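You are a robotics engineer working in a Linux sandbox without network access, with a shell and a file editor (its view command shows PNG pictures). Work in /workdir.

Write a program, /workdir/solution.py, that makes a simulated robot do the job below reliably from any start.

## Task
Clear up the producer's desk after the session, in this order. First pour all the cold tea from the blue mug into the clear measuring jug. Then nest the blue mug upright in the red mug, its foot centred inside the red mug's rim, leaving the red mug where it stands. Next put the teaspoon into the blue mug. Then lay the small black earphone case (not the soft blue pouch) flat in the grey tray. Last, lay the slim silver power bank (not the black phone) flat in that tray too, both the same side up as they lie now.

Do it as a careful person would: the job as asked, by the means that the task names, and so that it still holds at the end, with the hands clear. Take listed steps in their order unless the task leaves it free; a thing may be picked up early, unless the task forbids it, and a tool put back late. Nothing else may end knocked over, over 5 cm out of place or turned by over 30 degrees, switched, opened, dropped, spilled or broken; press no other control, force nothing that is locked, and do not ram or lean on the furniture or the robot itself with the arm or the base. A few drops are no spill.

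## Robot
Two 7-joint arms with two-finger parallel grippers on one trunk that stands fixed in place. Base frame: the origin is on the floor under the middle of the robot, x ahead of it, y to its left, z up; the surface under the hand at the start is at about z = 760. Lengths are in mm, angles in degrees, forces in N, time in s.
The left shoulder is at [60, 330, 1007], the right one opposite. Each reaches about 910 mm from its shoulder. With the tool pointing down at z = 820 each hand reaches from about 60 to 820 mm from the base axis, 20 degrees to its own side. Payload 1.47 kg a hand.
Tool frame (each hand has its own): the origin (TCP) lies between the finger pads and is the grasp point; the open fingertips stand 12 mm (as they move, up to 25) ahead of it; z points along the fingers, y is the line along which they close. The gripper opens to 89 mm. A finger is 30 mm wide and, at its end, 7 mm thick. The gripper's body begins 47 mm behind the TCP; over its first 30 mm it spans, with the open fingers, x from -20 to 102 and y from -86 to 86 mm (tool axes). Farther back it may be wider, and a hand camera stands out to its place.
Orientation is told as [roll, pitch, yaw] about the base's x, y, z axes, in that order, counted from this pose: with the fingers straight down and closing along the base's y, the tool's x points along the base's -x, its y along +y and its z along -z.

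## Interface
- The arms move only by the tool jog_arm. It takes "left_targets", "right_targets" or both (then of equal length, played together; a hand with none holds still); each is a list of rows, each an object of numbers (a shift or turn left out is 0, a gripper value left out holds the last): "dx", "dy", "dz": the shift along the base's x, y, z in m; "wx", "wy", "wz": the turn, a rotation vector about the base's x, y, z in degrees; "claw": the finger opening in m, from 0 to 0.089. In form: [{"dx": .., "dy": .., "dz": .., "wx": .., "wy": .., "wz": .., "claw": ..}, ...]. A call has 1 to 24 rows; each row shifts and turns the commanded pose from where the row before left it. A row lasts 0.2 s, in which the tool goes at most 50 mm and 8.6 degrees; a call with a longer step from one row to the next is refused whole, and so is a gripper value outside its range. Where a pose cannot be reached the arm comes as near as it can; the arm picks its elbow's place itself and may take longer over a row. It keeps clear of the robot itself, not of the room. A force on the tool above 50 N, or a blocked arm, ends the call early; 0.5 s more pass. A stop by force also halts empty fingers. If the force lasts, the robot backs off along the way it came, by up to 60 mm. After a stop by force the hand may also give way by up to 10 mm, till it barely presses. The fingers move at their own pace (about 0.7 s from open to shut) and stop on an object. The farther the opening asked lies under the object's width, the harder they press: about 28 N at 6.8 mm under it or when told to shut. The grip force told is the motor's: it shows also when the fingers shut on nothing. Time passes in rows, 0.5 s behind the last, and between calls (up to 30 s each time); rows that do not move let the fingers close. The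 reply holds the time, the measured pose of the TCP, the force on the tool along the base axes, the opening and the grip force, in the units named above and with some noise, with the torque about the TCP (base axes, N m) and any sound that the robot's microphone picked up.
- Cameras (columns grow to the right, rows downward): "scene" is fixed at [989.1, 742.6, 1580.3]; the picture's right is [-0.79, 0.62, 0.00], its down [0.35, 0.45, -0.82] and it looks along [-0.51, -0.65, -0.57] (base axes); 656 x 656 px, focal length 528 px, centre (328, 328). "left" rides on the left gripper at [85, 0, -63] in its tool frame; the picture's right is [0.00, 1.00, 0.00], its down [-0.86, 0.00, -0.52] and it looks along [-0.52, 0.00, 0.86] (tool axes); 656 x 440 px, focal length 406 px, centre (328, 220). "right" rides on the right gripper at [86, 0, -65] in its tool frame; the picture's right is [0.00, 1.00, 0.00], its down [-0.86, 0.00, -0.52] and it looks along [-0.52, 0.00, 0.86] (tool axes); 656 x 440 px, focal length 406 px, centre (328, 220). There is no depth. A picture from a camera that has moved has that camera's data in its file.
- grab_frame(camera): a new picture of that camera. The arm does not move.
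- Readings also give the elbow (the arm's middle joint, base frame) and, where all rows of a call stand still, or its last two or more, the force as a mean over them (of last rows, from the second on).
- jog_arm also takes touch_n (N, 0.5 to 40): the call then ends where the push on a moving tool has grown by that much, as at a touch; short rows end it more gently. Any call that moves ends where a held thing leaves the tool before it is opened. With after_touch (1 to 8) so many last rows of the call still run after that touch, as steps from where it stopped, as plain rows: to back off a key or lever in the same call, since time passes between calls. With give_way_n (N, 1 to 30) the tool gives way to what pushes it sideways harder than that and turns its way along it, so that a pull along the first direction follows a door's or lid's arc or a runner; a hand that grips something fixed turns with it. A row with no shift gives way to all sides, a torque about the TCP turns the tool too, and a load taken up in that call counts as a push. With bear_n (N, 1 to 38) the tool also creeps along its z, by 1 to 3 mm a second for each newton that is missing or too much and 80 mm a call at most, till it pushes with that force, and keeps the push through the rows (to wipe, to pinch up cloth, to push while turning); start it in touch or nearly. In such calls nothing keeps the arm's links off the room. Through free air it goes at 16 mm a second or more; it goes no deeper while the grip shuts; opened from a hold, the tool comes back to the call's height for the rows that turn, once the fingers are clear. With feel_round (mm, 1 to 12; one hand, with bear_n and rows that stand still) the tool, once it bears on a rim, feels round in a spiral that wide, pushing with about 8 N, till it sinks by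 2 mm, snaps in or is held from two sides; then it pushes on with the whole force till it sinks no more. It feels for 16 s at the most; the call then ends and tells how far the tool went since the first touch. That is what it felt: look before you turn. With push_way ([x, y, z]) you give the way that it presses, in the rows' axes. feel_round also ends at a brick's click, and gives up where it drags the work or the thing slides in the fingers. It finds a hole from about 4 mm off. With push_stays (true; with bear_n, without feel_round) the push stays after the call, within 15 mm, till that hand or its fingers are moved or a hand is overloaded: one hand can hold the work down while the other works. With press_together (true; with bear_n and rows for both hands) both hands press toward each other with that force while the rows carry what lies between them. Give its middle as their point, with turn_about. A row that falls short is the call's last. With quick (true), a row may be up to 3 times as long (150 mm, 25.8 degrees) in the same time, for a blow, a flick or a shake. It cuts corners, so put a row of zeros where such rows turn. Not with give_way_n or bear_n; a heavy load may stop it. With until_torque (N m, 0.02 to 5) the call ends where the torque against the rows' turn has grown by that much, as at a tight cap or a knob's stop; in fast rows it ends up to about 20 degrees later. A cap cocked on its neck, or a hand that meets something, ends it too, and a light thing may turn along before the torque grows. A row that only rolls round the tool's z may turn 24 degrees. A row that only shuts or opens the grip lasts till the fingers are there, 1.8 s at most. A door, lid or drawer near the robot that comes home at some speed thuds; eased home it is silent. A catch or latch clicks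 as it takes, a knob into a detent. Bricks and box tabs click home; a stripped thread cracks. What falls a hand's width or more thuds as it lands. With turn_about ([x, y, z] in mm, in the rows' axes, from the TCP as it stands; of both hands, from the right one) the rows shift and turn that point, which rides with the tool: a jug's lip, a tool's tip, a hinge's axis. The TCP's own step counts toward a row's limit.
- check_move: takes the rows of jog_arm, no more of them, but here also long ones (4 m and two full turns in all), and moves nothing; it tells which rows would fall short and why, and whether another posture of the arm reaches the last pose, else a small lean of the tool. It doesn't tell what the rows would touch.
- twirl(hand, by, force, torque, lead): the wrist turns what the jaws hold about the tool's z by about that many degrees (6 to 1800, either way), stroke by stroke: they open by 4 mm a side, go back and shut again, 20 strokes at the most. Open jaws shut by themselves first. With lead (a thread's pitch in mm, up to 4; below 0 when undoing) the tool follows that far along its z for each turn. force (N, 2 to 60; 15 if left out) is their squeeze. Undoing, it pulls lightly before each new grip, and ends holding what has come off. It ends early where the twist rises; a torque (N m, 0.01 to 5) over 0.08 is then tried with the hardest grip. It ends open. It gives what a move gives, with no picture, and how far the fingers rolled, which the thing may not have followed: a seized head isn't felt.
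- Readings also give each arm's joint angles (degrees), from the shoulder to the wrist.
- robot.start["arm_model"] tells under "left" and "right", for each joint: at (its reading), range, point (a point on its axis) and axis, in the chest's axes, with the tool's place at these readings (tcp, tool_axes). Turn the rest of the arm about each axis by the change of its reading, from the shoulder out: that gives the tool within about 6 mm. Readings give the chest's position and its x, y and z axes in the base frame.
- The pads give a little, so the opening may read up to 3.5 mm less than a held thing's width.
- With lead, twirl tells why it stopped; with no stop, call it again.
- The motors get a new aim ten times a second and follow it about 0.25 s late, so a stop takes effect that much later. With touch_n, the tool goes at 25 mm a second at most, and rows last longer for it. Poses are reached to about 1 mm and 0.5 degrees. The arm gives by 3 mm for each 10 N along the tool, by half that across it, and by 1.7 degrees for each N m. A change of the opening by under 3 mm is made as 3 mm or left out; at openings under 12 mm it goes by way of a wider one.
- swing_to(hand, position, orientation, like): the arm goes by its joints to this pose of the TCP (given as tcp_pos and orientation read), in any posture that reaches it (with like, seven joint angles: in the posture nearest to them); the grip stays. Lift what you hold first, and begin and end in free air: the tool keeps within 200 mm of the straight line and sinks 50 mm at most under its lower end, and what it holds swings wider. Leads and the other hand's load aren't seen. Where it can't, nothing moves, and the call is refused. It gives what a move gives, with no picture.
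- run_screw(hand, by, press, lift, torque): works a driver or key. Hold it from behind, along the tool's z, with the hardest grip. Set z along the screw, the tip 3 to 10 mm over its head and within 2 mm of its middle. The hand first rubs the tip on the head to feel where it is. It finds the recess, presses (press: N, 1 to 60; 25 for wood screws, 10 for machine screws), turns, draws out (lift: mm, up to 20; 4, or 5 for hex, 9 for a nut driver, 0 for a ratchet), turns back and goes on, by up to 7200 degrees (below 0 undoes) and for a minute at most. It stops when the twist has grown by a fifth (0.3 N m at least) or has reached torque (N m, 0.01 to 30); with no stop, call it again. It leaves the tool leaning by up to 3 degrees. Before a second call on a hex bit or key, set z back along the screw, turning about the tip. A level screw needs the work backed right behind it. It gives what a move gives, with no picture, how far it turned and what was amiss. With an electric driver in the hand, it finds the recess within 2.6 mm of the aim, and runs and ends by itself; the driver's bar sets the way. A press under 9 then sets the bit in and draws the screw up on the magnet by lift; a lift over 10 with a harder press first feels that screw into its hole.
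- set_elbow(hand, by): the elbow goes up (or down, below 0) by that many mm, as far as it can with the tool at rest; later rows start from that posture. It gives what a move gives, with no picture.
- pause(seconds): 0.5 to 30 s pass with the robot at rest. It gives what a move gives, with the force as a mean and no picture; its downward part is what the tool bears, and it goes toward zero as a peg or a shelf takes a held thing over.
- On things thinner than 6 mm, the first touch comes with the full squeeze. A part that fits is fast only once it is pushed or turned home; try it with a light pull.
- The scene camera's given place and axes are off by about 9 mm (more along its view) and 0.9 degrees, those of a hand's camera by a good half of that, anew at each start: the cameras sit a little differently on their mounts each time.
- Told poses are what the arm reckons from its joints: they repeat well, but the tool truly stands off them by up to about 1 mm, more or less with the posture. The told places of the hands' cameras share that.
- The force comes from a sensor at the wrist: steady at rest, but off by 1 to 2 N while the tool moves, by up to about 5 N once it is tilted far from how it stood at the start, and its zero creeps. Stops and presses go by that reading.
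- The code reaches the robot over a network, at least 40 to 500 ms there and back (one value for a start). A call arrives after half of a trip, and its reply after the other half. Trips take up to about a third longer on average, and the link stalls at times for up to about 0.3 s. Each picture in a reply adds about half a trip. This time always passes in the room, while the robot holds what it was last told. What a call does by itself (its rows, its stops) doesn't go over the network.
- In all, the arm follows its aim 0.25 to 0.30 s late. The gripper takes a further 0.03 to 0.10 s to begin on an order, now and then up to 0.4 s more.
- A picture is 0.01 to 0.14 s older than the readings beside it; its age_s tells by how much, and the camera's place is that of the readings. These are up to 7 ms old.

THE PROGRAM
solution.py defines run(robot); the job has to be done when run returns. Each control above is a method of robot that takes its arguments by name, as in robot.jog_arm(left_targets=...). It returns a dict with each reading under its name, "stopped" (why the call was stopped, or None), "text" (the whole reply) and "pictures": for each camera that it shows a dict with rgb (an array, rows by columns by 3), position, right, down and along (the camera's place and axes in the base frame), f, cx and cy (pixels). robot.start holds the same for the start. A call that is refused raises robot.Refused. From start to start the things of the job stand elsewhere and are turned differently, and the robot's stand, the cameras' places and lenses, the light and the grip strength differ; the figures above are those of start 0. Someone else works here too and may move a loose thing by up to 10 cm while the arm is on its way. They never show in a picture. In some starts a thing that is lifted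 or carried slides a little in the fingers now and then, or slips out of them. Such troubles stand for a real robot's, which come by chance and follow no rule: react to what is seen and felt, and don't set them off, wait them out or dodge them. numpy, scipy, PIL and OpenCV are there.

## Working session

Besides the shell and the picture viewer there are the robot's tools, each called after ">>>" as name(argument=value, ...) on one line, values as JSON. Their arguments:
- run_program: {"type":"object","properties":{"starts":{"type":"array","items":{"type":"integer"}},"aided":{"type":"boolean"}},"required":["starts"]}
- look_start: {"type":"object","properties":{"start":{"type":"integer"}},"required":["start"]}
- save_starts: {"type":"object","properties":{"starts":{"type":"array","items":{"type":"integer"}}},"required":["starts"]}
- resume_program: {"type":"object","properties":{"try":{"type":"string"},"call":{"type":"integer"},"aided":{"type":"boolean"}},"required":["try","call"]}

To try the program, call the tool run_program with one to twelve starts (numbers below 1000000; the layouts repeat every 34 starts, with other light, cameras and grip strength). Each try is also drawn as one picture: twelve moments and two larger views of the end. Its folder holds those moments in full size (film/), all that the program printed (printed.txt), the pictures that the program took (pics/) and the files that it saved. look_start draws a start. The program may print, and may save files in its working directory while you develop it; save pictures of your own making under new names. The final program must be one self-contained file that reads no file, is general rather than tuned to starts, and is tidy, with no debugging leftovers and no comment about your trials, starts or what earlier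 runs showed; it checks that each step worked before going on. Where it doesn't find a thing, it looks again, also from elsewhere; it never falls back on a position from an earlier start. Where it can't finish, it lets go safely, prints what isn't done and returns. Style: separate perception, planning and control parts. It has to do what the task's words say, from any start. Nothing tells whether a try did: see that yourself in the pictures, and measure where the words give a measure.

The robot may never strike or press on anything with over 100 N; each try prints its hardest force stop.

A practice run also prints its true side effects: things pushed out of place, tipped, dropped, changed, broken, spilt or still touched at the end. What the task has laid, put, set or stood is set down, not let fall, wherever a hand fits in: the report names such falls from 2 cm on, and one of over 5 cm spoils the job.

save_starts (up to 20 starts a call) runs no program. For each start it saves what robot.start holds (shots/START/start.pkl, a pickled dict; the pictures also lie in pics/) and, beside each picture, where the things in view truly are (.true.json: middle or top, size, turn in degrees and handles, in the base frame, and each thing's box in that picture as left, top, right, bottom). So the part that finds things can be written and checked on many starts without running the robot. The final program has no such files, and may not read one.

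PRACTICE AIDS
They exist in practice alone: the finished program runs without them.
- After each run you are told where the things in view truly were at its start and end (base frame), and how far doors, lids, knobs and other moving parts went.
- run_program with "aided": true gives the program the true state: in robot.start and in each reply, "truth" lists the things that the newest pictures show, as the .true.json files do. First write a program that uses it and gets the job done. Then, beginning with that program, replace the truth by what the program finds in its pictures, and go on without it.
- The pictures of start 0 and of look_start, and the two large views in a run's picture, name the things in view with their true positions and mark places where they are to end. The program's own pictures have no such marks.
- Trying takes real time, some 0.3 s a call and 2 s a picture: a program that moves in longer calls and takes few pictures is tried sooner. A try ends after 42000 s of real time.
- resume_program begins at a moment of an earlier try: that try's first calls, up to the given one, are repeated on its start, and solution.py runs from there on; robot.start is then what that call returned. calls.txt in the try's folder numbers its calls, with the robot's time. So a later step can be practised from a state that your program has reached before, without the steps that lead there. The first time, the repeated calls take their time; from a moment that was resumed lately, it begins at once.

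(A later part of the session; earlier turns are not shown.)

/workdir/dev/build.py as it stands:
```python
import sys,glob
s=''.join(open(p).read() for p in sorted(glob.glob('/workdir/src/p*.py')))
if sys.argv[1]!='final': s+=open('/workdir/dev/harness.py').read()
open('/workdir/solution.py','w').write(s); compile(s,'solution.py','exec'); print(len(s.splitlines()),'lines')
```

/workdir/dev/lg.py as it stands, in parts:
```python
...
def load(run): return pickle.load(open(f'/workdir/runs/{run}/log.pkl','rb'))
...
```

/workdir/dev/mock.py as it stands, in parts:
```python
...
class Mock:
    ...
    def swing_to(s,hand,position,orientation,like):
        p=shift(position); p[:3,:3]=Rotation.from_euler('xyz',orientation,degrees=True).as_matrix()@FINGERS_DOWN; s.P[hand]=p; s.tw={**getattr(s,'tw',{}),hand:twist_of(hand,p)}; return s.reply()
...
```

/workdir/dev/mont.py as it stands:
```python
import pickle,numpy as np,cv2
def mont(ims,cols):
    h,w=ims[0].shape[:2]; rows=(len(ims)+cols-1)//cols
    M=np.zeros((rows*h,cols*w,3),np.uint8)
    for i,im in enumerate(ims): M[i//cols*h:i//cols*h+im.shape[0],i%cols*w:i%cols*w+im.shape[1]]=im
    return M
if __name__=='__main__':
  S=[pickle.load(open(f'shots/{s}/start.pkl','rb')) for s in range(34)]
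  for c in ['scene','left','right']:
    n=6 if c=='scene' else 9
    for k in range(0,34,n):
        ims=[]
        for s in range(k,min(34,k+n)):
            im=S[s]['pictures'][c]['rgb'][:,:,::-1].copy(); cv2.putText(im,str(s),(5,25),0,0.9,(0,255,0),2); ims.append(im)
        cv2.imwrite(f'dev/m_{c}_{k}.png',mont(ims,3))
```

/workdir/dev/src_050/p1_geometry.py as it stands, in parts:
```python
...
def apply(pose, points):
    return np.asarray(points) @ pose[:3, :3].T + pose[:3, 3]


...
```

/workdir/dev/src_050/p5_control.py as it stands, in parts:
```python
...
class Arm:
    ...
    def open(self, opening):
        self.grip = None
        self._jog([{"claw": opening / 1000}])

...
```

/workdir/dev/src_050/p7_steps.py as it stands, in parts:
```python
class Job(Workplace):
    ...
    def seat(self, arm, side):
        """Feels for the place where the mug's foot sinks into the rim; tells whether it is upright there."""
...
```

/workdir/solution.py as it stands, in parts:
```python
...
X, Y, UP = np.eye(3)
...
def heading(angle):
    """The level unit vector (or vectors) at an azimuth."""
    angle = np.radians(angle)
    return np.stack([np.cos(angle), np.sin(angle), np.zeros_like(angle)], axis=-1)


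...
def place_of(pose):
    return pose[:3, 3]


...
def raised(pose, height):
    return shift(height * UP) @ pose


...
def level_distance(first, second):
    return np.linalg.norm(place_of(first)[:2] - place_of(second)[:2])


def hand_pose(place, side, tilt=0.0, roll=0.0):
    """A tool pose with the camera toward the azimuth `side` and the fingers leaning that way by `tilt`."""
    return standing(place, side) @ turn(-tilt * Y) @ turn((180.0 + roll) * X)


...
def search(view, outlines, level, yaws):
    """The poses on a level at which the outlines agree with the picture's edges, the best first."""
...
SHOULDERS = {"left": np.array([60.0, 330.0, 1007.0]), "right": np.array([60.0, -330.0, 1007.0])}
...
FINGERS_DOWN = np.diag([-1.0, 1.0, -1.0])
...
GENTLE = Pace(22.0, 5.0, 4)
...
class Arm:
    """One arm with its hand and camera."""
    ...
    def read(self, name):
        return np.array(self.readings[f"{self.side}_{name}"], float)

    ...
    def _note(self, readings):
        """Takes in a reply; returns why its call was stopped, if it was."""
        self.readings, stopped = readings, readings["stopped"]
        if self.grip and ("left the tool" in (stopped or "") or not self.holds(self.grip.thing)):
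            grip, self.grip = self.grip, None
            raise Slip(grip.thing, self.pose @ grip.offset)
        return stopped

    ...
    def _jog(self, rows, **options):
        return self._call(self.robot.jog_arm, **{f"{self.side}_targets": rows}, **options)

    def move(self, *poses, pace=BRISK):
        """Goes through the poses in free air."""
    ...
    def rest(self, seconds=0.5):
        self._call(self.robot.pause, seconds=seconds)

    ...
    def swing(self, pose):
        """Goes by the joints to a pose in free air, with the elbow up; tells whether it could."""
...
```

View /workdir/runs/055_start162/film.png

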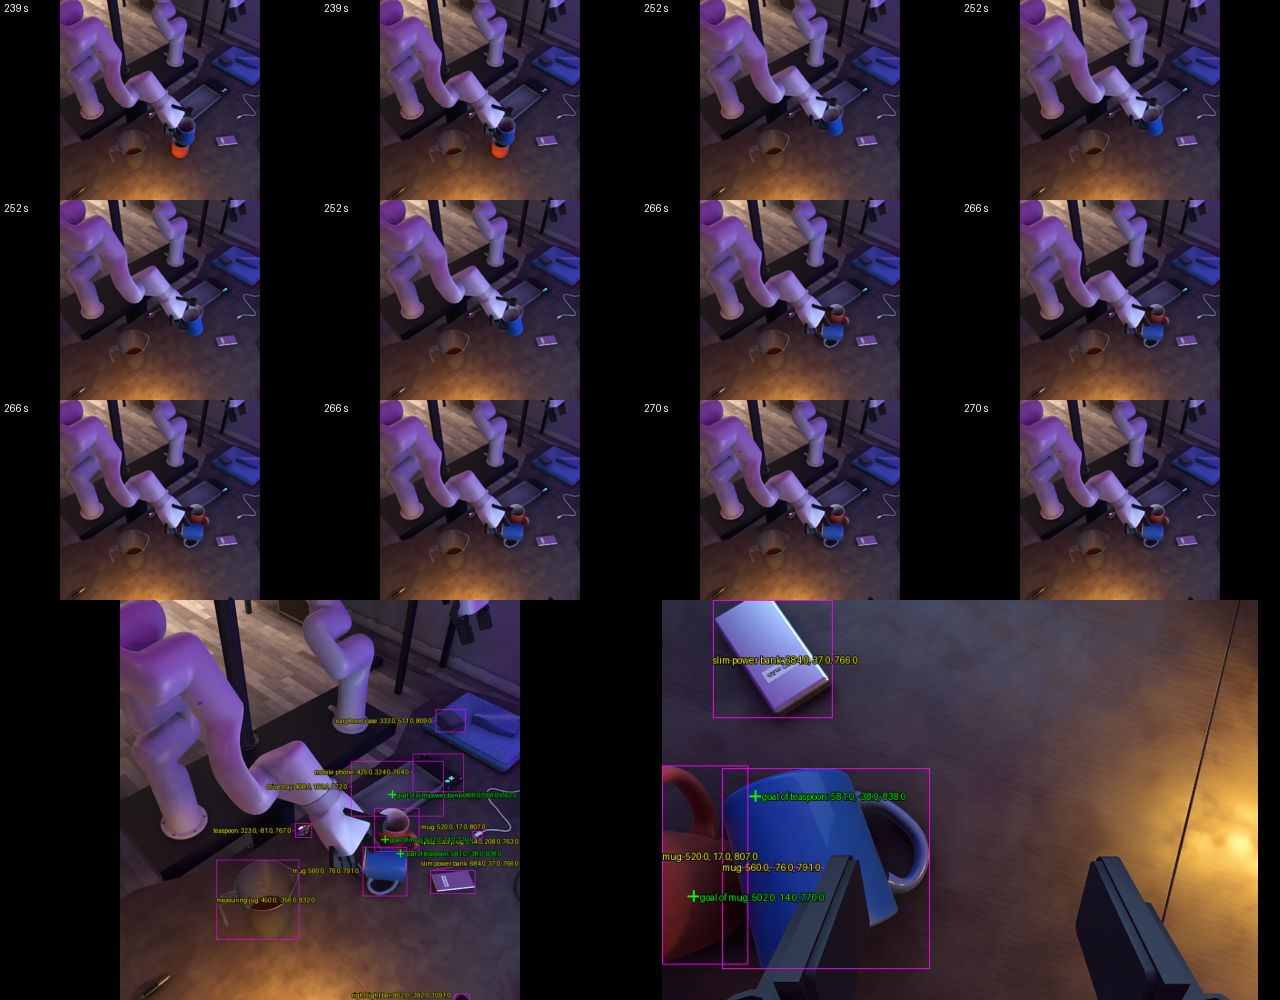

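```bash
cd /workdir && python - <<'E'
import sys,glob,numpy as np
sys.path.insert(0,'dev')
from lg import load
rows=[];seat=[]
for f in sorted(glob.glob('runs/*/log.pkl')):
    run=f.split('/')[1]
    try: L=load(run)
    except Exception as e: continue
    prev=None; first=True
    for e in L:
        r=e['r']
        if e['name']=='pause':
            for h in('left','right'):
                if h+'_mean force' not in r: continue
                d=np.linalg.norm(np.subtract(r[h+'_contact_force'],r[h+'_mean force']))
                mv=np.linalg.norm(np.subtract(r[h+'_tcp_pos'],prev[h+'_tcp_pos'])) if prev else 0
                held=70<r[h+'_finger_gap']<80 and r[h+'_finger_force']>10
                rows.append((d,mv,run,e['n'],h,held,r[h+'_joint angles'],e['stack'][-1:] ))
                if held and 'seat' in e['stack'] and first: seat.append((run,h,r[h+'_joint angles'],d)); first=False
        if e['name'] in('jog_arm','pause','set_elbow','swing_to'): prev=r
print(len(rows), 'held',sum(r[5] for r in rows))
for r in sorted(rows,key=lambda r:-r[0])[:25]: print('%.1f %.1f'%r[:2],*r[2:6],np.round(r[6]).astype(int).tolist(),r[7])
print()
for s in sorted(seat,key=lambda s:abs(s[2][5]))[:25]: print(s[0],s[1],np.round(s[2]).astype(int).tolist(),'%.1f'%s[3])
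E
```

```text
Traceback (most recent call last):
  File "<stdin>", line 11, in <module>
KeyError: 'r'
```

```bash
cd /workdir && cat > dev/shake.py <<'E'
import sys,glob,numpy as np
sys.path.insert(0,'dev')
from lg import load
rows=[];seat=[]
for f in sorted(glob.glob('runs/*/log.pkl')):
    run=f.split('/')[1]
    try: L=load(run)
    except Exception as e: continue
    if not L or not isinstance(L[0],dict) or any('r' not in e or 'stack' not in e for e in L): continue
    prev=None; first=True
    for e in L:
        r=e['r']
        if e['name']=='pause':
            for h in('left','right'):
                if h+'_mean force' not in r: continue
                d=np.linalg.norm(np.subtract(r[h+'_contact_force'],r[h+'_mean force']))
                mv=np.linalg.norm(np.subtract(r[h+'_tcp_pos'],prev[h+'_tcp_pos'])) if prev else 0
                held=70<r[h+'_finger_gap']<80 and r[h+'_finger_force']>10
                rows.append((d,mv,run,e['n'],h,held,r[h+'_joint angles'],e['stack'][-1:] ))
                if held and 'seat' in e['stack'] and first: seat.append((run,h,r[h+'_joint angles'],d)); first=False
        if e['name'] in('jog_arm','pause','set_elbow','swing_to'): prev=r
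print(len(rows), 'held',sum(r[5] for r in rows))
for r in sorted(rows,key=lambda r:-r[0])[:22]: print('%.1f %.1f'%r[:2],*r[2:6],np.round(r[6]).astype(int).tolist(),r[7])
print(len(seat))
for s in sorted(seat,key=lambda s:abs(s[2][5]))[:22]: print(s[0],s[1],np.round(s[2]).astype(int).tolist(),'%.1f'%s[3])
E
python dev/shake.py
```

```text
6474 held 835
3.3 0.9 037_start128 150 right True [28, -1, -9, 146, -2, -5, 2] ['seat']
2.8 0.1 023_start43 216 left False [-38, -8, 25, 152, 6, 35, 80] ['take']
2.6 0.3 023_start47 93 right True [-29, -2, 34, 151, -72, 38, 130] ['take']
2.5 4.2 037_start128 152 right True [24, 0, -8, 146, -13, -7, 12] ['seat']
2.1 1.3 037_start128 153 right True [24, 0, -8, 146, -13, -7, 12] ['seat']
2.0 0.2 020_start28 196 left False [-11, 10, -14, 131, 4, 39, -16] ['take']
1.8 0.1 022_start37 362 left False [1, 3, -5, 140, 0, 37, -27] ['take']
1.8 0.0 023_start44 222 left False [-9, -24, 2, 167, 1, 37, 5] ['take']
1.6 0.5 012_start17 172 left False [-52, 1, 13, 145, -28, 28, 78] ['take']
1.5 0.1 023_start46 89 right True [-14, -4, 36, 153, -63, 43, 133] ['take']
1.3 0.1 022_start37 92 right True [-10, -9, -31, 157, 56, 45, -134] ['take']
1.3 0.2 022_start36 91 right True [-1, 5, -14, 142, 46, 59, -143] ['take']
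1.2 1.1 023_start35 194 right True [25, 32, -11, 100, 18, 8, -14] ['seat']
1.2 0.1 037_start122 235 right False [10, 62, 6, 54, -1, 57, -48] ['lift']
1.2 0.0 037_start128 138 right True [38, 1, -15, 144, 23, -6, -20] ['seat']
1.1 0.2 023_start41 88 right True [-38, 6, 38, 144, -86, 34, 127] ['take']
1.1 0.1 023_start35 367 left False [13, 58, 18, 70, -50, 34, 60] ['take']
1.1 0.6 037_start128 124 right True [37, 0, -19, 146, -4, -6, 5] ['seat']
1.1 0.4 020_start26 162 left False [-1, -14, -34, 157, -14, 36, -40] ['take']
1.1 0.0 023_start40 98 right True [-9, 6, 37, 140, -40, 67, 151] ['take']
1.0 0.4 023_start45 284 left False [-5, 64, 28, 59, 6, 56, -85] ['take']
1.0 0.2 020_start30 164 left False [-16, -17, -8, 162, -4, 35, 63] ['take']
47
015_start21 right [29, 12, -25, 130, 40, 1, -33] 0.1
020_start27 right [0, 16, 13, 123, -36, 1, 31] 0.1
023_start46 right [15, 12, 7, 128, -10, 1, 9] 0.1
022_start20 right [4, 14, 2, 127, -7, -1, 7] 0.1
022_start38 right [17, 16, 6, 123, -23, 1, 20] 0.1
020_start30 right [-18, 8, 36, 133, -63, -1, 54] 0.1
023_start40 right [4, 8, 15, 134, -39, -2, 34] 0.1
023_start47 right [-24, 14, 26, 126, -48, 2, 40] 0.3
037_start122 right [9, 14, -3, 128, -1, -2, 2] 0.2
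022_start37 right [0, 11, 5, 131, -22, -2, 19] 0.1
020_start26 right [-12, -2, 33, 145, 8, -2, -5] 0.1
037_start114 right [31, 12, -6, 129, 9, -2, -6] 0.0
015_start23 right [-7, 11, 20, 130, -53, -2, 45] 0.2
012_start19 right [7, 14, -5, 124, 15, 3, -13] 0.2
022_start29 right [28, 5, -4, 138, -1, -3, 2] 0.5
023_start42 right [-3, 21, 5, 116, -17, 3, 15] 0.1
020_start28 right [16, 8, 7, 135, -26, -4, 22] 0.2
023_start45 right [41, 8, -14, 136, 13, -4, -9] 0.1
012_start16 right [38, 30, -10, 104, 18, 5, -14] 0.1
023_start43 right [-153, -23, 161, 113, 36, 5, -28] 0.1
037_start128 right [36, -1, -18, 146, -8, -6, 8] 0.1
023_start41 right [27, 25, -4, 109, 3, 6, -2] 0.3
```

```bash
cd /workdir && cat > dev/kin.py <<'E'
import pickle,numpy as np
from scipy.spatial.transform import Rotation as R
MODEL=pickle.load(open('/workdir/shots/162/start.pkl','rb'))['arm_model']
def fk(side,q):
    m=MODEL[side]; P=np.array(m['point'],float); A=np.array(m['axis'],float); A/=np.linalg.norm(A,axis=1)[:,None]; tcp=np.array(m['tcp'],float); T=np.array(m['tool_axes'],float)
    for i in range(7):
        r=R.from_rotvec(A[i]*np.radians(q[i]-m['at'][i])); c=P[i].copy()
        P[i+1:]=r.apply(P[i+1:]-c)+c if i<6 else P[i+1:]; A[i+1:]=r.apply(A[i+1:]) if i<6 else A[i+1:]; tcp=r.apply(tcp-c)+c; T=r.apply(T)
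    return P+[0,0,1007.1],A,tcp+[0,0,1007.1],T
def smin(side,q,L=300.):
    P,A,tcp,T=fk(side,q); J=np.vstack([np.cross(A,tcp-P).T/L,A.T]); return np.linalg.svd(J,compute_uv=False)[-1]
E
python - <<'E'
import sys,glob; sys.path.insert(0,'dev')
from kin import *
from lg import load
q=[22.1,-0.5,-6.7,145.0,-16.2,-5.4,13.6]; print('162',fk('right',q)[2].round(),'smin %.4f'%smin('right',q))
for q in ([28,-1,-9,146,-2,-5,2],[37,0,-19,146,-4,-6,5],[28,5,-4,138,-1,-3,2],[9,14,-3,128,-1,-2,2],[-12,-2,33,145,8,-2,-5]): print(q,'%.4f'%smin('right',q))
print('planar j4=145: rows j2, cols j6',list(range(-30,31,6)))
for j2 in range(-15,16,3): print(j2,' '.join('%.3f'%smin('right',[0,j2,0,145,0,j6,0]) for j6 in range(-30,31,6)))
print('singular family')
for j4 in range(110,181,10):
    j6=min(np.arange(-30,10,.1),key=lambda a:smin('right',[0,0,0,j4,0,a,0])); P,A,tcp,T=fk('right',[0,0,0,j4,0,j6,0]); print(j4,round(j6,1),'r %.0f z %.0f tilt %.0f'%(tcp[0]-60,tcp[2],np.degrees(np.arccos(-T[2][2]))),'smin %.4f'%smin('right',[0,0,0,j4,0,j6,0]))
rows=[]
for f in sorted(glob.glob('runs/*/log.pkl')):
    run=f.split('/')[1]; L=load(run)
    if not L or not isinstance(L[0],dict) or any('r' not in e or 'stack' not in e for e in L): continue
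    best={}
    for e in L:
        if e['name'] in('jog_arm','pause'):
            r=e['r']
            for h in('left','right'):
                if r[h+'_finger_force']>10:
                    s=smin(h,r[h+'_joint angles']); k=(round(r[h+'_finger_gap']/10),e['stack'][-1] if e['stack'] else '')
                    if s<best.get(k,(9,))[0]: best[k]=(s,run,e['n'],h,r[h+'_finger_gap'],k[1],np.round(r[h+'_joint angles']).astype(int).tolist())
    rows+=best.values()
for r in sorted(rows)[:30]: print('%.4f'%r[0],*r[1:])
E
```

```text
162 [ 561. -163.  928.] smin 0.0215
[28, -1, -9, 146, -2, -5, 2] 0.0233
[37, 0, -19, 146, -4, -6, 5] 0.0142
[28, 5, -4, 138, -1, -3, 2] 0.0533
[9, 14, -3, 128, -1, -2, 2] 0.1124
[-12, -2, 33, 145, 8, -2, -5] 0.0471
planar j4=145: rows j2, cols j6 [-30, -24, -18, -12, -6, 0, 6, 12, 18, 24, 30]
-15 0.152 0.129 0.111 0.104 0.110 0.131 0.161 0.198 0.240 0.286 0.334
-12 0.146 0.119 0.097 0.085 0.090 0.112 0.145 0.185 0.230 0.278 0.328
-9 0.141 0.111 0.084 0.066 0.069 0.094 0.131 0.174 0.221 0.271 0.323
-6 0.139 0.106 0.074 0.048 0.048 0.078 0.119 0.165 0.214 0.267 0.321
-3 0.140 0.104 0.068 0.033 0.028 0.065 0.111 0.159 0.211 0.264 0.320
0 0.142 0.106 0.068 0.028 0.015 0.060 0.107 0.157 0.210 0.265 0.322
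3 0.147 0.111 0.074 0.038 0.026 0.063 0.109 0.159 0.212 0.268 0.326
6 0.154 0.120 0.085 0.055 0.047 0.074 0.117 0.166 0.218 0.274 0.333
9 0.163 0.131 0.100 0.075 0.070 0.091 0.129 0.176 0.228 0.283 0.342
12 0.173 0.143 0.116 0.097 0.093 0.111 0.146 0.190 0.240 0.295 0.354
15 0.185 0.158 0.134 0.119 0.117 0.134 0.165 0.207 0.256 0.310 0.368
singular family
110 -10.3 r 657 z 1289 tilt 80 smin 0.0003
120 -9.8 r 646 z 1182 tilt 70 smin 0.0002
130 -9.2 r 616 z 1078 tilt 59 smin 0.0001
140 -8.5 r 567 z 981 tilt 48 smin 0.0003
150 -7.5 r 501 z 893 tilt 37 smin 0.0000
160 -6.1 r 419 z 817 tilt 26 smin 0.0004
170 -4.0 r 322 z 755 tilt 14 smin 0.0001
180 0.0 r 206 z 711 tilt nan smin 0.0001
0.0063 037_start128 153 right 77.9 seat [24, 0, -8, 146, -13, -7, 12]
0.0125 020_start29 199 right 78.0 recover [1, 1, -4, 153, -1, -6, 1]
0.0300 020_start26 104 right 76.7 seat [-6, 0, 28, 145, 20, -4, -17]
0.0433 037_start128 119 right 77.9 nest [37, -3, -20, 145, -8, -3, 6]
0.0505 022_start29 137 right 78.4 seat [25, 5, -1, 138, 0, -4, 0]
0.0537 020_start30 91 right 78.9 nest [-49, 5, 70, 136, -33, 1, 26]
0.0568 020_start30 103 right 78.9 seat [-15, 9, 32, 132, -68, -2, 58]
0.0583 023_start45 176 right 78.9 seat [35, 8, -7, 136, 16, -5, -12]
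0.0591 020_start28 131 right 78.8 seat [16, 8, 7, 135, -26, -4, 22]
0.0591 023_start40 143 right 78.8 seat [4, 9, 13, 134, -39, -4, 33]
0.0605 022_start29 122 right 78.4 nest [27, 3, -4, 138, -3, -1, 2]
0.0613 023_start45 170 right 78.9 nest [40, 6, -14, 136, 12, -2, -10]
0.0621 020_start28 123 right 78.8 nest [9, 6, 14, 135, -18, -2, 15]
0.0653 023_start44 196 right 7.6 stow_spoon [-61, -6, 72, 127, -50, 0, 57]
0.0671 015_start23 101 right 77.9 seat [-7, 11, 20, 130, -53, -2, 45]
0.0684 024_start42 63 right 7.7 lower [-12, 22, 23, 105, 103, -2, -112]
0.0687 023_start40 132 right 78.8 nest [-8, 6, 29, 135, -24, 0, 20]
0.0732 022_start33 185 right 8.0 lower [0, 32, 17, 94, 88, -2, -98]
0.0742 020_start26 92 right 76.7 nest [-5, -4, 27, 144, 22, 0, -19]
0.0744 022_start38 224 right 8.0 stow_spoon [6, 12, 27, 114, 88, -1, -94]
0.0745 022_start37 270 right 76.8 seat [-2, 12, 4, 131, -33, -4, 29]
0.0781 023_start40 199 right 8.0 stow_spoon [-17, -7, 35, 130, -53, 1, 58]
0.0781 023_start45 220 right 8.0 stow_spoon [80, -9, -50, 132, 40, -1, -48]
0.0785 024_start42 60 right 7.7 stow_spoon [-10, 17, 21, 109, 80, -1, -86]
0.0796 015_start23 93 right 77.9 nest [-20, 8, 35, 132, -39, 1, 32]
0.0805 020_start33 171 right 8.0 lower [-48, -5, 59, 162, 21, 6, -11]
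0.0819 020_start29 293 left 8.0 lower [12, 20, 37, 111, 61, -5, -72]
0.0828 020_start33 150 right 8.0 take [-40, -5, 49, 163, 16, 5, -9]
0.0828 022_start37 247 right 76.8 nest [-13, 9, 16, 130, -25, 0, 21]
0.0829 012_start14 143 left 8.1 stow_spoon [34, 14, -20, 112, -84, 0, 90]<stdin>:10: RuntimeWarning: invalid value encountered in arccos
```

```bash
cd /workdir && sed -n 84,92p runs/050_start162/calls.txt && python dev/build.py final && cat >> solution.py <<'E'


def run(robot):
    arm = Arm(robot, "right")
    arm.move(raised(arm.pose, 1060 - arm.pose[2, 3]), pace=GENTLE)
    way = 46.0
    def at(r, z, twist=0, tilt=40):
        return hand_pose(SHOULDERS["right"] * [1, 1, 0] + r * heading(way) + z * UP, way + twist, tilt)
    arm.move(at(600, 1060), pace=GENTLE)
    arm.move(at(600, 920), pace=GENTLE)
    tests = [(600, 920, 0), (575, 920, 0), (520, 860, 0), (520, 975, 0), (460, 920, 0), (520, 920, 25), (520, 920, -25),
             (520, 920, 12), (555, 920, 0), (485, 920, 0), (520, 885, 0), (520, 950, 0), (520, 920, 6), (540, 920, 0), (520, 917, 0)]
    for r, z, twist in tests:
        pose = at(r, z, twist)
        try:
            arm.swing(pose)
            side = 0.003 * heading(way + 90)
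            arm._jog([dict(dx=side[0], dy=side[1]), dict(dx=-side[0], dy=-side[1])])
            P, F = [], []
            for _ in range(6):
                arm.rest()
                P.append(place_of(arm.pose)); F.append(np.linalg.norm(arm.read("contact_force") - arm.read("mean force")))
                if F[-1] > 6: break
            print(r, z, twist, "J", arm.read("joint angles").tolist(), "spread %.1f" % np.linalg.norm(np.ptp(P, axis=0)), "F", np.round(F, 1).tolist(), "gap", arm.opening, flush=True)
            if F[-1] > 2: arm.swing(at(600, 920))
        except Setback as e:
            print(r, z, twist, "setback", e)
E
```

```text
84 159.1 s jog_arm
85 160.3 s jog_arm
86 161.6 s pause
87 163.3 s jog_arm
88 164.6 s pause
89 164.9 s grab_frame
90 165.7 s check_move
91 168.7 s jog_arm
92 172.6 s jog_arm
1935 lines
```

>>> resume_program(try="050_start162", call=89)

```text
start 162: the program ran to its end; ended at 349 s after 123 calls; force stops 0; side effects: tea mug is still touched; picture: runs/056_start162/film.png
truly, at the start (base frame, mm): mug middle [450.0, -168.0, 807.0], turned -90.0 degrees; measuring jug middle [450.0, -356.0, 832.0], turned -115.0 degrees; mug middle [568.0, -141.0, 807.0], turned 86.0 degrees; teaspoon middle [323.0, -81.0, 767.0], turned -88.0 degrees; earphone case middle [333.0, 511.0, 809.0], turned -108.0 degrees; drive tray top [430.0, 130.0, 763.0], turned -90.0 degrees; slim power bank middle [684.0, 37.0, 766.0], turned 144.0 degrees; drive tray middle [430.0, 130.0, 772.0], turned -90.0 degrees
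truly, at the end (base frame, mm): mug middle [423.0, 32.0, 900.0], turned -101.0 degrees; measuring jug middle [450.0, -356.0, 832.0], turned -115.0 degrees; mug middle [568.0, -141.0, 807.0], turned 86.0 degrees; teaspoon middle [323.0, -81.0, 767.0], turned -88.0 degrees; earphone case middle [333.0, 511.0, 809.0], turned -108.0 degrees; drive tray top [430.0, 130.0, 763.0], turned -90.0 degrees; slim power bank middle [684.0, 37.0, 766.0], turned 144.0 degrees; drive tray middle [430.0, 130.0, 772.0], turned -90.0 degrees; mobile phone middle [425.0, 319.0, 764.0], turned -93.0 degrees; laptop lead plug middle [644.0, 208.0, 763.0], turned -100.0 degrees
truly, parts that move: microphone preamp pad switch turns from -7 (shut) to 7 (open) degrees: -7 at the start, -7 to -7 on the way, -7 at the end; headphone amplifier singer level knob turns from 0 (shut) to 270 (open) degrees: -0 at the start, -0 to -0 on the way, -0 at the end; headphone amplifier guest level knob turns from 0 (shut) to 270 (open) degrees: -0 at the start, -0 to -0 on the way, -0 at the end; wide screen power key slides from 0 (shut) to 3 (open) mm: -0 at the start, -0 to -0 on the way, -0 at the end
600 920 0 J [85.3, 15.8, -34.2, 125.2, 54.5, 3.5, -44.0] spread 0.0 F [0.1, 0.1, 0.2, 0.3, 0.1, 0.1] gap 78.4
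575 920 0 J [0.9, 12.0, 38.7, 130.1, -57.7, 1.6, 47.4] spread 0.0 F [0.2, 0.3, 0.2, 0.2, 0.2, 0.1] gap 78.4
520 860 0 J [47.4, 9.6, -1.3, 147.8, 0.3, -17.2, 0.0] spread 0.0 F [0.1, 0.2, 0.1, 0.2, 0.2, 0.2] gap 78.4
520 975 0 J [-0.6, -12.2, 50.8, 141.6, 39.2, 7.7, -30.1] spread 0.1 F [0.2, 0.2, 0.1, 0.2, 0.2, 0.1] gap 78.4
460 920 0 J [44.6, -11.8, 0.1, 158.8, -5.7, -7.2, 4.9] spread 0.1 F [0.2, 0.2, 0.2, 0.2, 0.1, 0.2] gap 78.4
520 920 25 J [63.0, -0.9, -16.8, 137.2, 67.7, 16.6, -86.4] spread 0.0 F [0.1, 0.2, 0.1, 0.2, 0.1, 0.1] gap 78.4
520 920 -25 J [62.9, -0.9, -16.7, 137.1, 67.7, 16.6, -86.4] spread 0.1 F [0.1, 0.3, 0.2, 0.1, 0.2, 0.1] gap 78.4
520 920 12 J [65.2, -0.5, -13.2, 139.1, 68.5, 4.2, -73.0] spread 0.0 F [0.1, 0.2, 0.2, 0.1, 0.2, 0.3] gap 78.4
555 920 0 J [-8.3, 9.5, 46.6, 133.8, -61.2, -0.2, 50.5] spread 0.0 F [0.1, 0.1, 0.2, 0.2, 0.2, 0.1] gap 78.4
485 920 0 J [20.9, -6.2, 36.1, 147.6, 62.8, -4.6, -52.2] spread 0.0 F [0.1, 0.1, 0.0, 0.2, 0.2, 0.1] gap 78.4
520 885 0 J [34.4, 5.3, 14.6, 147.4, 13.0, -12.9, -11.2] spread 0.0 F [0.2, 0.2, 0.0, 0.2, 0.2, 0.2] gap 78.4
520 950 0 J [-3.9, -7.9, 55.8, 143.1, 40.2, 1.9, -31.6] spread 0.1 F [0.2, 0.2, 0.1, 0.3, 0.1, 0.0] gap 78.4
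520 920 6 J [7.8, -0.1, 46.0, 140.7, 61.2, -1.1, -59.8] spread 0.0 F [0.2, 0.2, 0.2, 0.1, 0.1, 0.1] gap 78.4
540 920 0 J [-12.6, 5.7, 50.7, 138.5, -51.3, -2.5, 42.4] spread 0.0 F [0.2, 0.2, 0.3, 0.3, 0.2, 0.2] gap 78.4
520 917 0 J [5.5, -0.7, 41.3, 147.1, 3.7, -6.5, -2.9] spread 0.0 F [0.1, 0.2, 0.0, 0.2, 0.1, 0.1] gap 78.4
```

```bash
cd /workdir && cp solution.py dev/probe_sing.py && cp dev/final_050.py solution.py && d=$(ls -d runs/*_start162 | tail -1) && python - $d <<'E'
import sys,re; sys.path.insert(0,'dev')
from kin import *
for l in open(sys.argv[1]+'/printed.txt'):
    m=re.search(r'J (\[.*?\])',l)
    print(l.strip()[:170], 'smin %.3f'%smin('right',eval(m.group(1))) if m else '')
E
```

```text
600 920 0 J [85.3, 15.8, -34.2, 125.2, 54.5, 3.5, -44.0] spread 0.0 F [0.1, 0.1, 0.2, 0.3, 0.1, 0.1] gap 78.4 smin 0.112
575 920 0 J [0.9, 12.0, 38.7, 130.1, -57.7, 1.6, 47.4] spread 0.0 F [0.2, 0.3, 0.2, 0.2, 0.2, 0.1] gap 78.4 smin 0.087
520 860 0 J [47.4, 9.6, -1.3, 147.8, 0.3, -17.2, 0.0] spread 0.0 F [0.1, 0.2, 0.1, 0.2, 0.2, 0.2] gap 78.4 smin 0.101
520 975 0 J [-0.6, -12.2, 50.8, 141.6, 39.2, 7.7, -30.1] spread 0.1 F [0.2, 0.2, 0.1, 0.2, 0.2, 0.1] gap 78.4 smin 0.153
460 920 0 J [44.6, -11.8, 0.1, 158.8, -5.7, -7.2, 4.9] spread 0.1 F [0.2, 0.2, 0.2, 0.2, 0.1, 0.2] gap 78.4 smin 0.088
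520 920 25 J [63.0, -0.9, -16.8, 137.2, 67.7, 16.6, -86.4] spread 0.0 F [0.1, 0.2, 0.1, 0.2, 0.1, 0.1] gap 78.4 smin 0.176
520 920 -25 J [62.9, -0.9, -16.7, 137.1, 67.7, 16.6, -86.4] spread 0.1 F [0.1, 0.3, 0.2, 0.1, 0.2, 0.1] gap 78.4 smin 0.176
520 920 12 J [65.2, -0.5, -13.2, 139.1, 68.5, 4.2, -73.0] spread 0.0 F [0.1, 0.2, 0.2, 0.1, 0.2, 0.3] gap 78.4 smin 0.093
555 920 0 J [-8.3, 9.5, 46.6, 133.8, -61.2, -0.2, 50.5] spread 0.0 F [0.1, 0.1, 0.2, 0.2, 0.2, 0.1] gap 78.4 smin 0.068
485 920 0 J [20.9, -6.2, 36.1, 147.6, 62.8, -4.6, -52.2] spread 0.0 F [0.1, 0.1, 0.0, 0.2, 0.2, 0.1] gap 78.4 smin 0.048
520 885 0 J [34.4, 5.3, 14.6, 147.4, 13.0, -12.9, -11.2] spread 0.0 F [0.2, 0.2, 0.0, 0.2, 0.2, 0.2] gap 78.4 smin 0.054
520 950 0 J [-3.9, -7.9, 55.8, 143.1, 40.2, 1.9, -31.6] spread 0.1 F [0.2, 0.2, 0.1, 0.3, 0.1, 0.0] gap 78.4 smin 0.104
520 920 6 J [7.8, -0.1, 46.0, 140.7, 61.2, -1.1, -59.8] spread 0.0 F [0.2, 0.2, 0.2, 0.1, 0.1, 0.1] gap 78.4 smin 0.068
540 920 0 J [-12.6, 5.7, 50.7, 138.5, -51.3, -2.5, 42.4] spread 0.0 F [0.2, 0.2, 0.3, 0.3, 0.2, 0.2] gap 78.4 smin 0.044
520 917 0 J [5.5, -0.7, 41.3, 147.1, 3.7, -6.5, -2.9] spread 0.0 F [0.1, 0.2, 0.0, 0.2, 0.1, 0.1] gap 78.4 smin 0.012
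```

```bash
cd /workdir && python dev/build.py final && cat >> solution.py <<'E'


def run(robot):
    arm = Arm(robot, "right")
    def watch(tag, n=6):
        P, F = [], []
        for _ in range(n):
            arm.rest()
            P.append(place_of(arm.pose)); F.append(np.linalg.norm(arm.read("contact_force") - arm.read("mean force")))
            if F[-1] > 6: break
        print(tag, "J", arm.read("joint angles").tolist(), "spread %.1f" % np.linalg.norm(np.ptp(P, axis=0)), "F", np.round(F, 1).tolist(), flush=True)
        return F[-1]
    watch("as it stands")
    arm.move(raised(arm.pose, 60), pace=GENTLE)
    way = 46.0
    def at(r, z, twist=0, tilt=40.5):
        return hand_pose(SHOULDERS["right"] * [1, 1, 0] + r * heading(way) + z * UP, way + twist, tilt)
    arm.move(at(528, 1000), pace=GENTLE)
    for r, z, twist, j3 in [(528, 927, 0, -6), (528, 927, 0, 0), (525, 918, 0, 0), (525, 918, 0, -20), (525, 918, 0, 20), (550, 920, 0, 0), (500, 920, 0, 0), (528, 945, 0, 0), (528, 895, 0, 0)]:
        pose = at(r, z, twist)
        orientation = Rotation.from_matrix(pose[:3, :3] @ FINGERS_DOWN).as_euler("xyz", degrees=True)
        try:
            arm._note(robot.swing_to(hand="right", position=place_of(pose).tolist(), orientation=orientation.tolist(), like=[way - j3, (r - 528) / 5, j3, 145., 0., -6., 0.]))
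        except robot.Refused as e:
            print("refused", e)
        watch(f"{r} {z} {twist} swung", 2)
        side = 0.008 * heading(way + 90)
        arm._jog([dict(dx=side[0], dy=side[1]), dict(dx=-side[0], dy=-side[1])])
        if watch("   wiggled") > 2:
            arm.move(at(600, 940)); watch("   fled", 3)
E
```

```text
1935 lines
```

>>> resume_program(try="050_start162", call=122)

```text
start 162: the program ran to its end; ended at 378 s after 105 calls; force stops 0; side effects: tea mug is still touched; picture: runs/057_start162/film.png
truly, at the start (base frame, mm): mug middle [450.0, -168.0, 807.0], turned -90.0 degrees; measuring jug middle [450.0, -356.0, 832.0], turned -115.0 degrees; mug middle [568.0, -141.0, 807.0], turned 86.0 degrees; teaspoon middle [323.0, -81.0, 767.0], turned -88.0 degrees; earphone case middle [333.0, 511.0, 809.0], turned -108.0 degrees; drive tray top [430.0, 130.0, 763.0], turned -90.0 degrees; slim power bank middle [684.0, 37.0, 766.0], turned 144.0 degrees; drive tray middle [430.0, 130.0, 772.0], turned -90.0 degrees
truly, at the end (base frame, mm): mug middle [429.0, 39.0, 864.0], turned -108.0 degrees; measuring jug middle [450.0, -356.0, 832.0], turned -115.0 degrees; mug middle [568.0, -141.0, 807.0], turned 86.0 degrees; teaspoon middle [323.0, -81.0, 767.0], turned -88.0 degrees; earphone case middle [333.0, 511.0, 809.0], turned -108.0 degrees; drive tray top [430.0, 130.0, 763.0], turned -90.0 degrees; slim power bank middle [684.0, 37.0, 766.0], turned 144.0 degrees; drive tray middle [430.0, 130.0, 772.0], turned -90.0 degrees; mobile phone middle [425.0, 319.0, 764.0], turned -93.0 degrees; laptop lead plug middle [644.0, 208.0, 763.0], turned -100.0 degrees; laptop lead middle [637.0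, 414.0, 772.0]
as it stands J [21.9, -0.5, -7.1, 144.1, -25.0, -4.3, 22.4] spread 0.0 F [0.2, 0.1, 0.2, 0.1, 0.1, 0.3]
528 927 0 swung J [49.8, -0.7, -3.5, 145.5, 1.7, -5.3, -1.5] spread 0.1 F [0.2, 0.1]
   wiggled J [48.5, -0.7, -2.9, 145.5, -2.1, -5.3, 1.8] spread 0.0 F [0.2, 0.2, 0.1, 0.2, 0.2, 0.2]
528 927 0 swung J [48.5, -0.7, -2.9, 145.5, -2.1, -5.3, 1.8] spread 0.0 F [0.1, 0.1]
   wiggled J [47.4, -0.7, -2.9, 145.4, -4.3, -5.4, 3.5] spread 0.0 F [6.3]
   fled J [46.4, 9.5, 0.3, 129.8, 1.4, 0.3, -1.4] spread 0.0 F [0.2, 0.2, 0.1]
525 918 0 swung J [45.5, 0.3, 1.2, 146.3, 3.2, -7.1, -2.8] spread 0.0 F [0.1, 0.0]
   wiggled J [44.3, 0.2, 0.2, 146.4, -5.8, -7.2, 4.9] spread 6.5 F [2.6, 2.1, 0.5, 2.1, 3.0, 2.2]
   fled J [42.4, 9.5, 3.3, 129.8, -3.7, 0.2, 2.8] spread 0.0 F [0.1, 0.2, 0.1]
525 918 0 swung J [40.1, 0.2, 5.3, 146.4, -1.8, -7.1, 1.5] spread 0.0 F [0.2, 0.1]
   wiggled J [39.3, 0.3, 4.5, 146.1, -10.9, -7.0, 9.2] spread 0.0 F [0.2, 0.1, 0.1, 0.2, 0.2, 0.2]
525 918 0 swung J [39.3, 0.3, 4.5, 146.1, -10.9, -7.0, 9.2] spread 0.1 F [0.1, 0.2]
   wiggled J [39.2, 0.4, 3.8, 146.0, -14.8, -7.1, 12.5] spread 0.0 F [0.1, 0.1, 0.1, 0.0, 0.2, 0.2]
550 920 0 swung J [45.1, 4.0, -0.2, 141.1, -6.0, -5.6, 5.2] spread 1.0 F [0.5, 0.2]
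   wiggled J [44.9, 4.0, -0.4, 141.1, -6.0, -5.6, 5.3] spread 7.5 F [2.3, 1.0, 1.7, 1.0, 2.4, 2.6]
   fled J [42.4, 9.5, 3.5, 129.9, -3.8, 0.1, 3.0] spread 0.0 F [0.1, 0.2, 0.2]
500 920 0 swung J [45.6, -4.2, 0.9, 151.1, 1.8, -7.4, -1.3] spread 0.0 F [0.3, 0.2]
   wiggled J [44.0, -4.2, 2.5, 151.2, 1.5, -7.4, -1.0] spread 0.2 F [0.3, 0.3, 0.3, 0.1, 0.3, 0.1]
528 945 0 swung J [44.5, -3.4, 1.8, 144.7, 1.6, -1.8, -1.4] spread 0.1 F [0.3, 0.2]
   wiggled J [43.9, -3.4, 2.2, 144.6, 0.8, -1.8, -0.8] spread 7.0 F [3.4, 3.2, 2.2, 3.5, 3.3, 0.3]
528 895 0 swung J [42.5, 4.5, 3.6, 146.3, 1.4, -11.3, -1.4] spread 0.1 F [0.2, 0.2]
   wiggled J [42.6, 4.5, 3.5, 146.4, 1.5, -11.4, -1.5] spread 0.2 F [0.1, 0.2, 0.2, 0.1, 0.1, 0.2]
```

```bash
cd /workdir && cp solution.py dev/probe_sing2.py && cp dev/final_050.py solution.py && cat > dev/smins.py <<'E'
import sys,re; sys.path.insert(0,'dev')
from kin import *
for l in open(sys.argv[1]+'/printed.txt'):
    m=re.search(r'J (\[.*?\])',l)
    if m: print(l.split('J')[0].strip(),'smin %.3f'%smin('right',eval(m.group(1))),end='; ')
E
python dev/smins.py $(ls -d runs/*_start162 | tail -1); echo; python dev/lg.py c 037_start128 116 165
```

```text
as it stands smin 0.031; 528 927 0 swung smin 0.020; wiggled smin 0.021; 528 927 0 swung smin 0.021; wiggled smin 0.020; fled smin 0.096; 525 918 0 swung smin 0.006; wiggled smin 0.005; fled smin 0.095; 525 918 0 swung smin 0.006; wiggled smin 0.007; 525 918 0 swung smin 0.007; wiggled smin 0.007; 550 920 0 swung smin 0.034; wiggled smin 0.034; fled smin 0.095; 500 920 0 swung smin 0.032; wiggled smin 0.032; 528 945 0 swung smin 0.055; wiggled smin 0.055; 528 895 0 swung smin 0.043; wiggled smin 0.044; 
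117 jog r 9 198.8 [558.7, -163.9, 949.8] J [37, -5, -20, 144, -7, 0, 6] el 1303 F [-0.3, -0.2, -3.0] g 77.9 
118 jog r 2 199.8 [558.7, -163.7, 938.1] J [37, -3, -20, 145, -8, -3, 6] el 1302 F [-0.1, 0.1, -2.9] g 77.9 
119 pau r 0 200.9 [558.9, -163.6, 938.2] J [37, -3, -20, 145, -8, -3, 6] el 1302 F [0.06, 0.06, -3.04] g 77.9 
121 jog r 3 202.6 [555.7, -156.1, 923.7] J [36, -1, -18, 146, -8, -6, 8] el 1301 F [0.4, -0.2, -3.2] g 77.9 
122 pau r 0 203.7 [555.5, -156.0, 923.9] J [36, -1, -18, 146, -8, -6, 8] el 1301 F [0.17, -0.02, -3.08] g 77.9 
123 jog r 20 206.1 [555.8, -156.0, 919.3] J [37, 0, -19, 146, -4, -6, 5] el 1300 F [0.3, -0.1, -2.4] g 77.9 T
124 pau r 0 207.2 [555.4, -156.5, 919.3] J [37, 0, -19, 146, -4, -6, 5] el 1300 F [0.42, -0.09, -2.62] g 77.9 
125 jog r 1 208.2 [555.8, -156.4, 923.5] J [36, -1, -18, 146, -6, -5, 6] el 1301 F [0.2, 0.1, -3.1] g 77.9 
126 jog r 2 209.4 [558.3, -163.3, 924.4] J [37, -1, -19, 146, -5, -6, 4] el 1301 F [-0.4, -0.1, -3.0] g 77.9 
127 jog r 1 210.3 [558.3, -163.5, 924.6] J [38, -1, -20, 146, 0, -5, 0] el 1301 F [0.1, 0.5, -2.5] g 77.9 
128 pau r 0 211.4 [559.0, -164.3, 923.9] J [39, -1, -20, 146, 1, -5, -1] el 1301 F [0.33, 0.04, -3.2] g 77.9 
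129 jog r 20 213.8 [559.4, -164.6, 919.7] J [40, 0, -20, 146, 8, -6, -7] el 1300 F [0.0, -0.2, -2.4] g 77.9 T
130 pau r 0 214.9 [559.2, -164.1, 920.1] J [40, 0, -20, 146, 8, -6, -6] el 1300 F [-0.09, -0.1, -2.83] g 77.9 
131 pau r 0 216.0 [559.3, -164.1, 920.1] J [40, 0, -20, 146, 8, -6, -6] el 1300 F [-0.11, -0.1, -2.76] g 77.9 
133 jog r 1 217.2 [559.3, -163.9, 923.5] J [39, 0, -20, 146, 4, -5, -4] el 1300 F [0.2, -0.3, -3.0] g 77.9 
134 jog r 1 218.0 [561.1, -162.7, 924.0] J [39, 0, -20, 145, 5, -5, -4] el 1300 F [0.2, 0.1, -3.0] g 77.9 
135 pau r 0 219.1 [561.1, -162.8, 924.1] J [39, 0, -20, 145, 5, -5, -4] el 1300 F [0.12, 0.06, -2.97] g 77.9 
136 jog r 21 221.8 [561.9, -163.4, 919.9] J [38, 1, -15, 144, 23, -6, -20] el 1299 F [0.4, 0.1, -2.6] g 77.9 T
137 pau r 0 222.9 [561.9, -163.3, 919.7] J [38, 1, -15, 144, 23, -6, -20] el 1299 F [0.14, 0.0, -1.39] g 77.9 
138 pau r 0 224.0 [561.9, -163.3, 919.7] J [38, 1, -15, 144, 23, -6, -20] el 1299 F [0.29, -0.03, -0.92] g 77.9 
140 jog r 1 225.2 [561.5, -163.1, 922.9] J [37, 0, -15, 145, 19, -5, -17] el 1300 F [0.4, 0.0, -3.1] g 77.9 
141 jog r 1 226.1 [559.5, -161.2, 923.8] J [36, 0, -15, 145, 13, -5, -11] el 1300 F [-0.1, 0.0, -3.1] g 77.9 
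142 pau r 0 227.2 [559.3, -160.8, 924.2] J [36, 0, -15, 145, 12, -5, -10] el 1300 F [0.0, 0.15, -2.9] g 77.9 
143 jog r 21 230.6 [558.7, -160.4, 916.4] J [34, 1, -13, 146, 13, -6, -10] el 1299 F [-0.6, -0.3, -2.5] g 77.9 T
144 pau r 0 231.7 [559.3, -160.7, 917.4] J [34, 1, -12, 145, 13, -6, -11] el 1299 F [-0.5, -0.34, -2.35] g 77.9 
145 pau r 0 232.8 [559.2, -160.7, 917.4] J [34, 1, -12, 145, 13, -6, -11] el 1299 F [-0.47, -0.38, -2.09] g 77.9 
147 jog r 2 234.1 [559.6, -160.9, 923.2] J [33, 0, -12, 145, 11, -5, -9] el 1300 F [0.0, -0.1, -2.9] g 77.9 
148 jog r 1 235.0 [556.8, -162.6, 923.4] J [31, -1, -11, 146, 5, -6, -3] el 1301 F [0.6, -1.0, -3.1] g 77.9 
149 jog r 1 235.9 [555.1, -160.0, 925.1] J [28, -1, -9, 146, -2, -5, 2] el 1301 F [-0.1, 0.7, -2.1] g 77.9 
150 pau r 0 237.1 [554.9, -159.1, 925.2] J [28, -1, -9, 146, -2, -5, 2] el 1301 F [0.47, -0.36, -2.89] g 77.9 
151 jog r 22 240.3 [555.7, -159.2, 917.0] J [24, 0, -8, 146, -14, -7, 12] el 1300 F [-0.4, 0.5, -2.5] g 77.9 T
152 pau r 0 241.4 [557.5, -163.0, 917.4] J [24, 0, -8, 146, -13, -7, 12] el 1300 F [0.12, -0.12, -1.84] g 77.9 
153 pau r 0 242.5 [556.6, -162.3, 916.7] J [24, 0, -8, 146, -13, -7, 12] el 1300 F [0.54, -0.07, -1.93] g 77.9 
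155 jog r 1 243.9 [555.5, -159.4, 916.6] J [24, 0, -8, 146, -13, -7, 12] el 1300 F [0.44, -0.13, -0.24] g 88.4 
156 jog r 7 245.9 [555.2, -159.3, 992.3] J [27, -10, -9, 142, -7, 7, 6] el 1305 F [0.4, -0.3, -0.1] g 88.7 
157 jog r 3 247.3 [526.8, -166.8, 1037.9] J [28, -17, -9, 135, -5, 31, 4] el 1302 F [0.5, -0.2, 0.0] g 88.7 
158 pau r 0 248.4 [527.0, -166.9, 1037.5] J [28, -17, -9, 135, -5, 31, 4] el 1302 F [0.47, -0.16, -0.06] g 88.7 
160 jog r 7 251.2 [295.0, -109.5, 1053.2] J [40, -58, 2, 158, 3, 49, -2] el 1205 F [0.3, 0.1, 0.4] g 88.4 
161 pau r 0 252.3 [295.3, -109.3, 1053.3] J [40, -58, 2, 158, 3, 49, -2] el 1206 F [0.36, -0.05, 0.44] g 88.7 
164 jog r 1 254.8 [295.3, -109.3, 1053.3] J [40, -58, 2, 158, 3, 49, -2] el 1206 F [0.34, -0.02, 0.44] g 33.7 
165 jog r 9 257.3 [320.9, -61.9, 900.7] J [48, -8, 1, 136, -9, 60, -32] el 1304 F [0.6, 0.0, 0.4] g 33.7 
```

```bash
cd /workdir && python dev/build.py final && python - <<'E'
import sys,glob; sys.path.insert(0,'dev')
import kin
from scipy.optimize import least_squares
for f in sorted(glob.glob('/workdir/src/p*.py')): exec(compile(open(f).read(),f,'exec'))
way=46.
def at(r,z,twist=0,tilt=40): return hand_pose(SHOULDERS["right"]*[1,1,0]+r*heading(way)+z*UP,way+twist,tilt)
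def ik(pose,q0):
    def res(x):
        P,A,tcp,T=kin.fk('right',[x[0],x[1],0,*x[2:]]); return np.r_[tcp-place_of(pose),300*Rotation.from_matrix(T.T@pose[:3,:3].T).as_rotvec(),1e-3*x[3]]
    s=min((least_squares(res,[way,0,145,a,b,-a]) for a,b in q0),key=lambda s:s.cost+1e-5*abs(s.x[3])); return [round(float(v),1) for v in(s.x[0],s.x[1],0,*s.x[2:])]
tests=[]
for i,z in enumerate((870,895,920,945,970,1000)):
    for r in list(range(440,621,30))[::(-1)**i]: tests.append((r,z,0,ik(at(r,z),[(0,-20),(0,10)])))
for tw in(12,25):
    for i,z in enumerate((890,920,950)):
        for r in (490,520,550,580)[::(-1)**i]: tests.append((r,z,tw,ik(at(r,z,tw),[(60,15),(90,15)])))
open('solution.py','a').write(f'''

def run(robot):
    arm = Arm(robot, "right")
    arm.move(raised(arm.pose, 1060 - arm.pose[2, 3]), pace=GENTLE)
    way = 46.0
    def at(r, z, twist=0, tilt=40):
        return hand_pose(SHOULDERS["right"] * [1, 1, 0] + r * heading(way) + z * UP, way + twist, tilt)
    arm.move(at(600, 1060), pace=GENTLE)
    arm.move(at(600, 940), pace=GENTLE)
    for r, z, twist, like in {tests!r}:
        pose = at(r, z, twist)
        orientation = Rotation.from_matrix(pose[:3, :3] @ FINGERS_DOWN).as_euler("xyz", degrees=True)
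        try:
            arm._note(robot.swing_to(hand="right", position=place_of(pose).tolist(), orientation=orientation.tolist(), like=like))
        except robot.Refused as e:
            pass
        F = []
        for sign in (1, -1):
            side = sign * 0.008 * heading(way + 90)
            arm._jog([dict(dx=side[0], dy=side[1]), dict(dx=-side[0], dy=-side[1])])
            for _ in range(3):
                arm.rest()
                F.append(np.linalg.norm(arm.read("contact_force") - arm.read("mean force")))
                if F[-1] > 3: break
            if max(F) > 3: break
        print(r, z, twist, "J", arm.read("joint angles").tolist(), "F %.1f" % max(F), "off %.0f" % level_distance(arm.pose, pose), file=open("map.txt", "a"))
        if max(F) > 1.5: arm.move(at(620, 960))
''')
E
```

```text
1935 lines
```

>>> resume_program(try="050_start162", call=89)

```text
start 162: the program ran to its end; ended at 957 s after 593 calls; force stops 0; side effects: tea mug is still touched; picture: runs/058_start162/film.png
truly, at the start (base frame, mm): mug middle [450.0, -168.0, 807.0], turned -90.0 degrees; measuring jug middle [450.0, -356.0, 832.0], turned -115.0 degrees; mug middle [568.0, -141.0, 807.0], turned 86.0 degrees; teaspoon middle [323.0, -81.0, 767.0], turned -88.0 degrees; earphone case middle [333.0, 511.0, 809.0], turned -108.0 degrees; drive tray top [430.0, 130.0, 763.0], turned -90.0 degrees; slim power bank middle [684.0, 37.0, 766.0], turned 144.0 degrees; drive tray middle [430.0, 130.0, 772.0], turned -90.0 degrees
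truly, at the end (base frame, mm): mug middle [468.0, 79.0, 914.0], turned -83.0 degrees; measuring jug middle [450.0, -356.0, 832.0], turned -115.0 degrees; mug middle [568.0, -141.0, 807.0], turned 86.0 degrees; teaspoon middle [323.0, -81.0, 767.0], turned -88.0 degrees; earphone case middle [333.0, 511.0, 809.0], turned -108.0 degrees; drive tray top [430.0, 130.0, 763.0], turned -90.0 degrees; slim power bank middle [684.0, 37.0, 766.0], turned 144.0 degrees; drive tray middle [430.0, 130.0, 772.0], turned -90.0 degrees; laptop lead plug middle [644.0, 208.0, 763.0], turned -100.0 degrees; mobile phone middle [425.0, 319.0, 764.0], turned -93.0 degrees; laptop lead middle [637.0, 414.0, 772.0]
```

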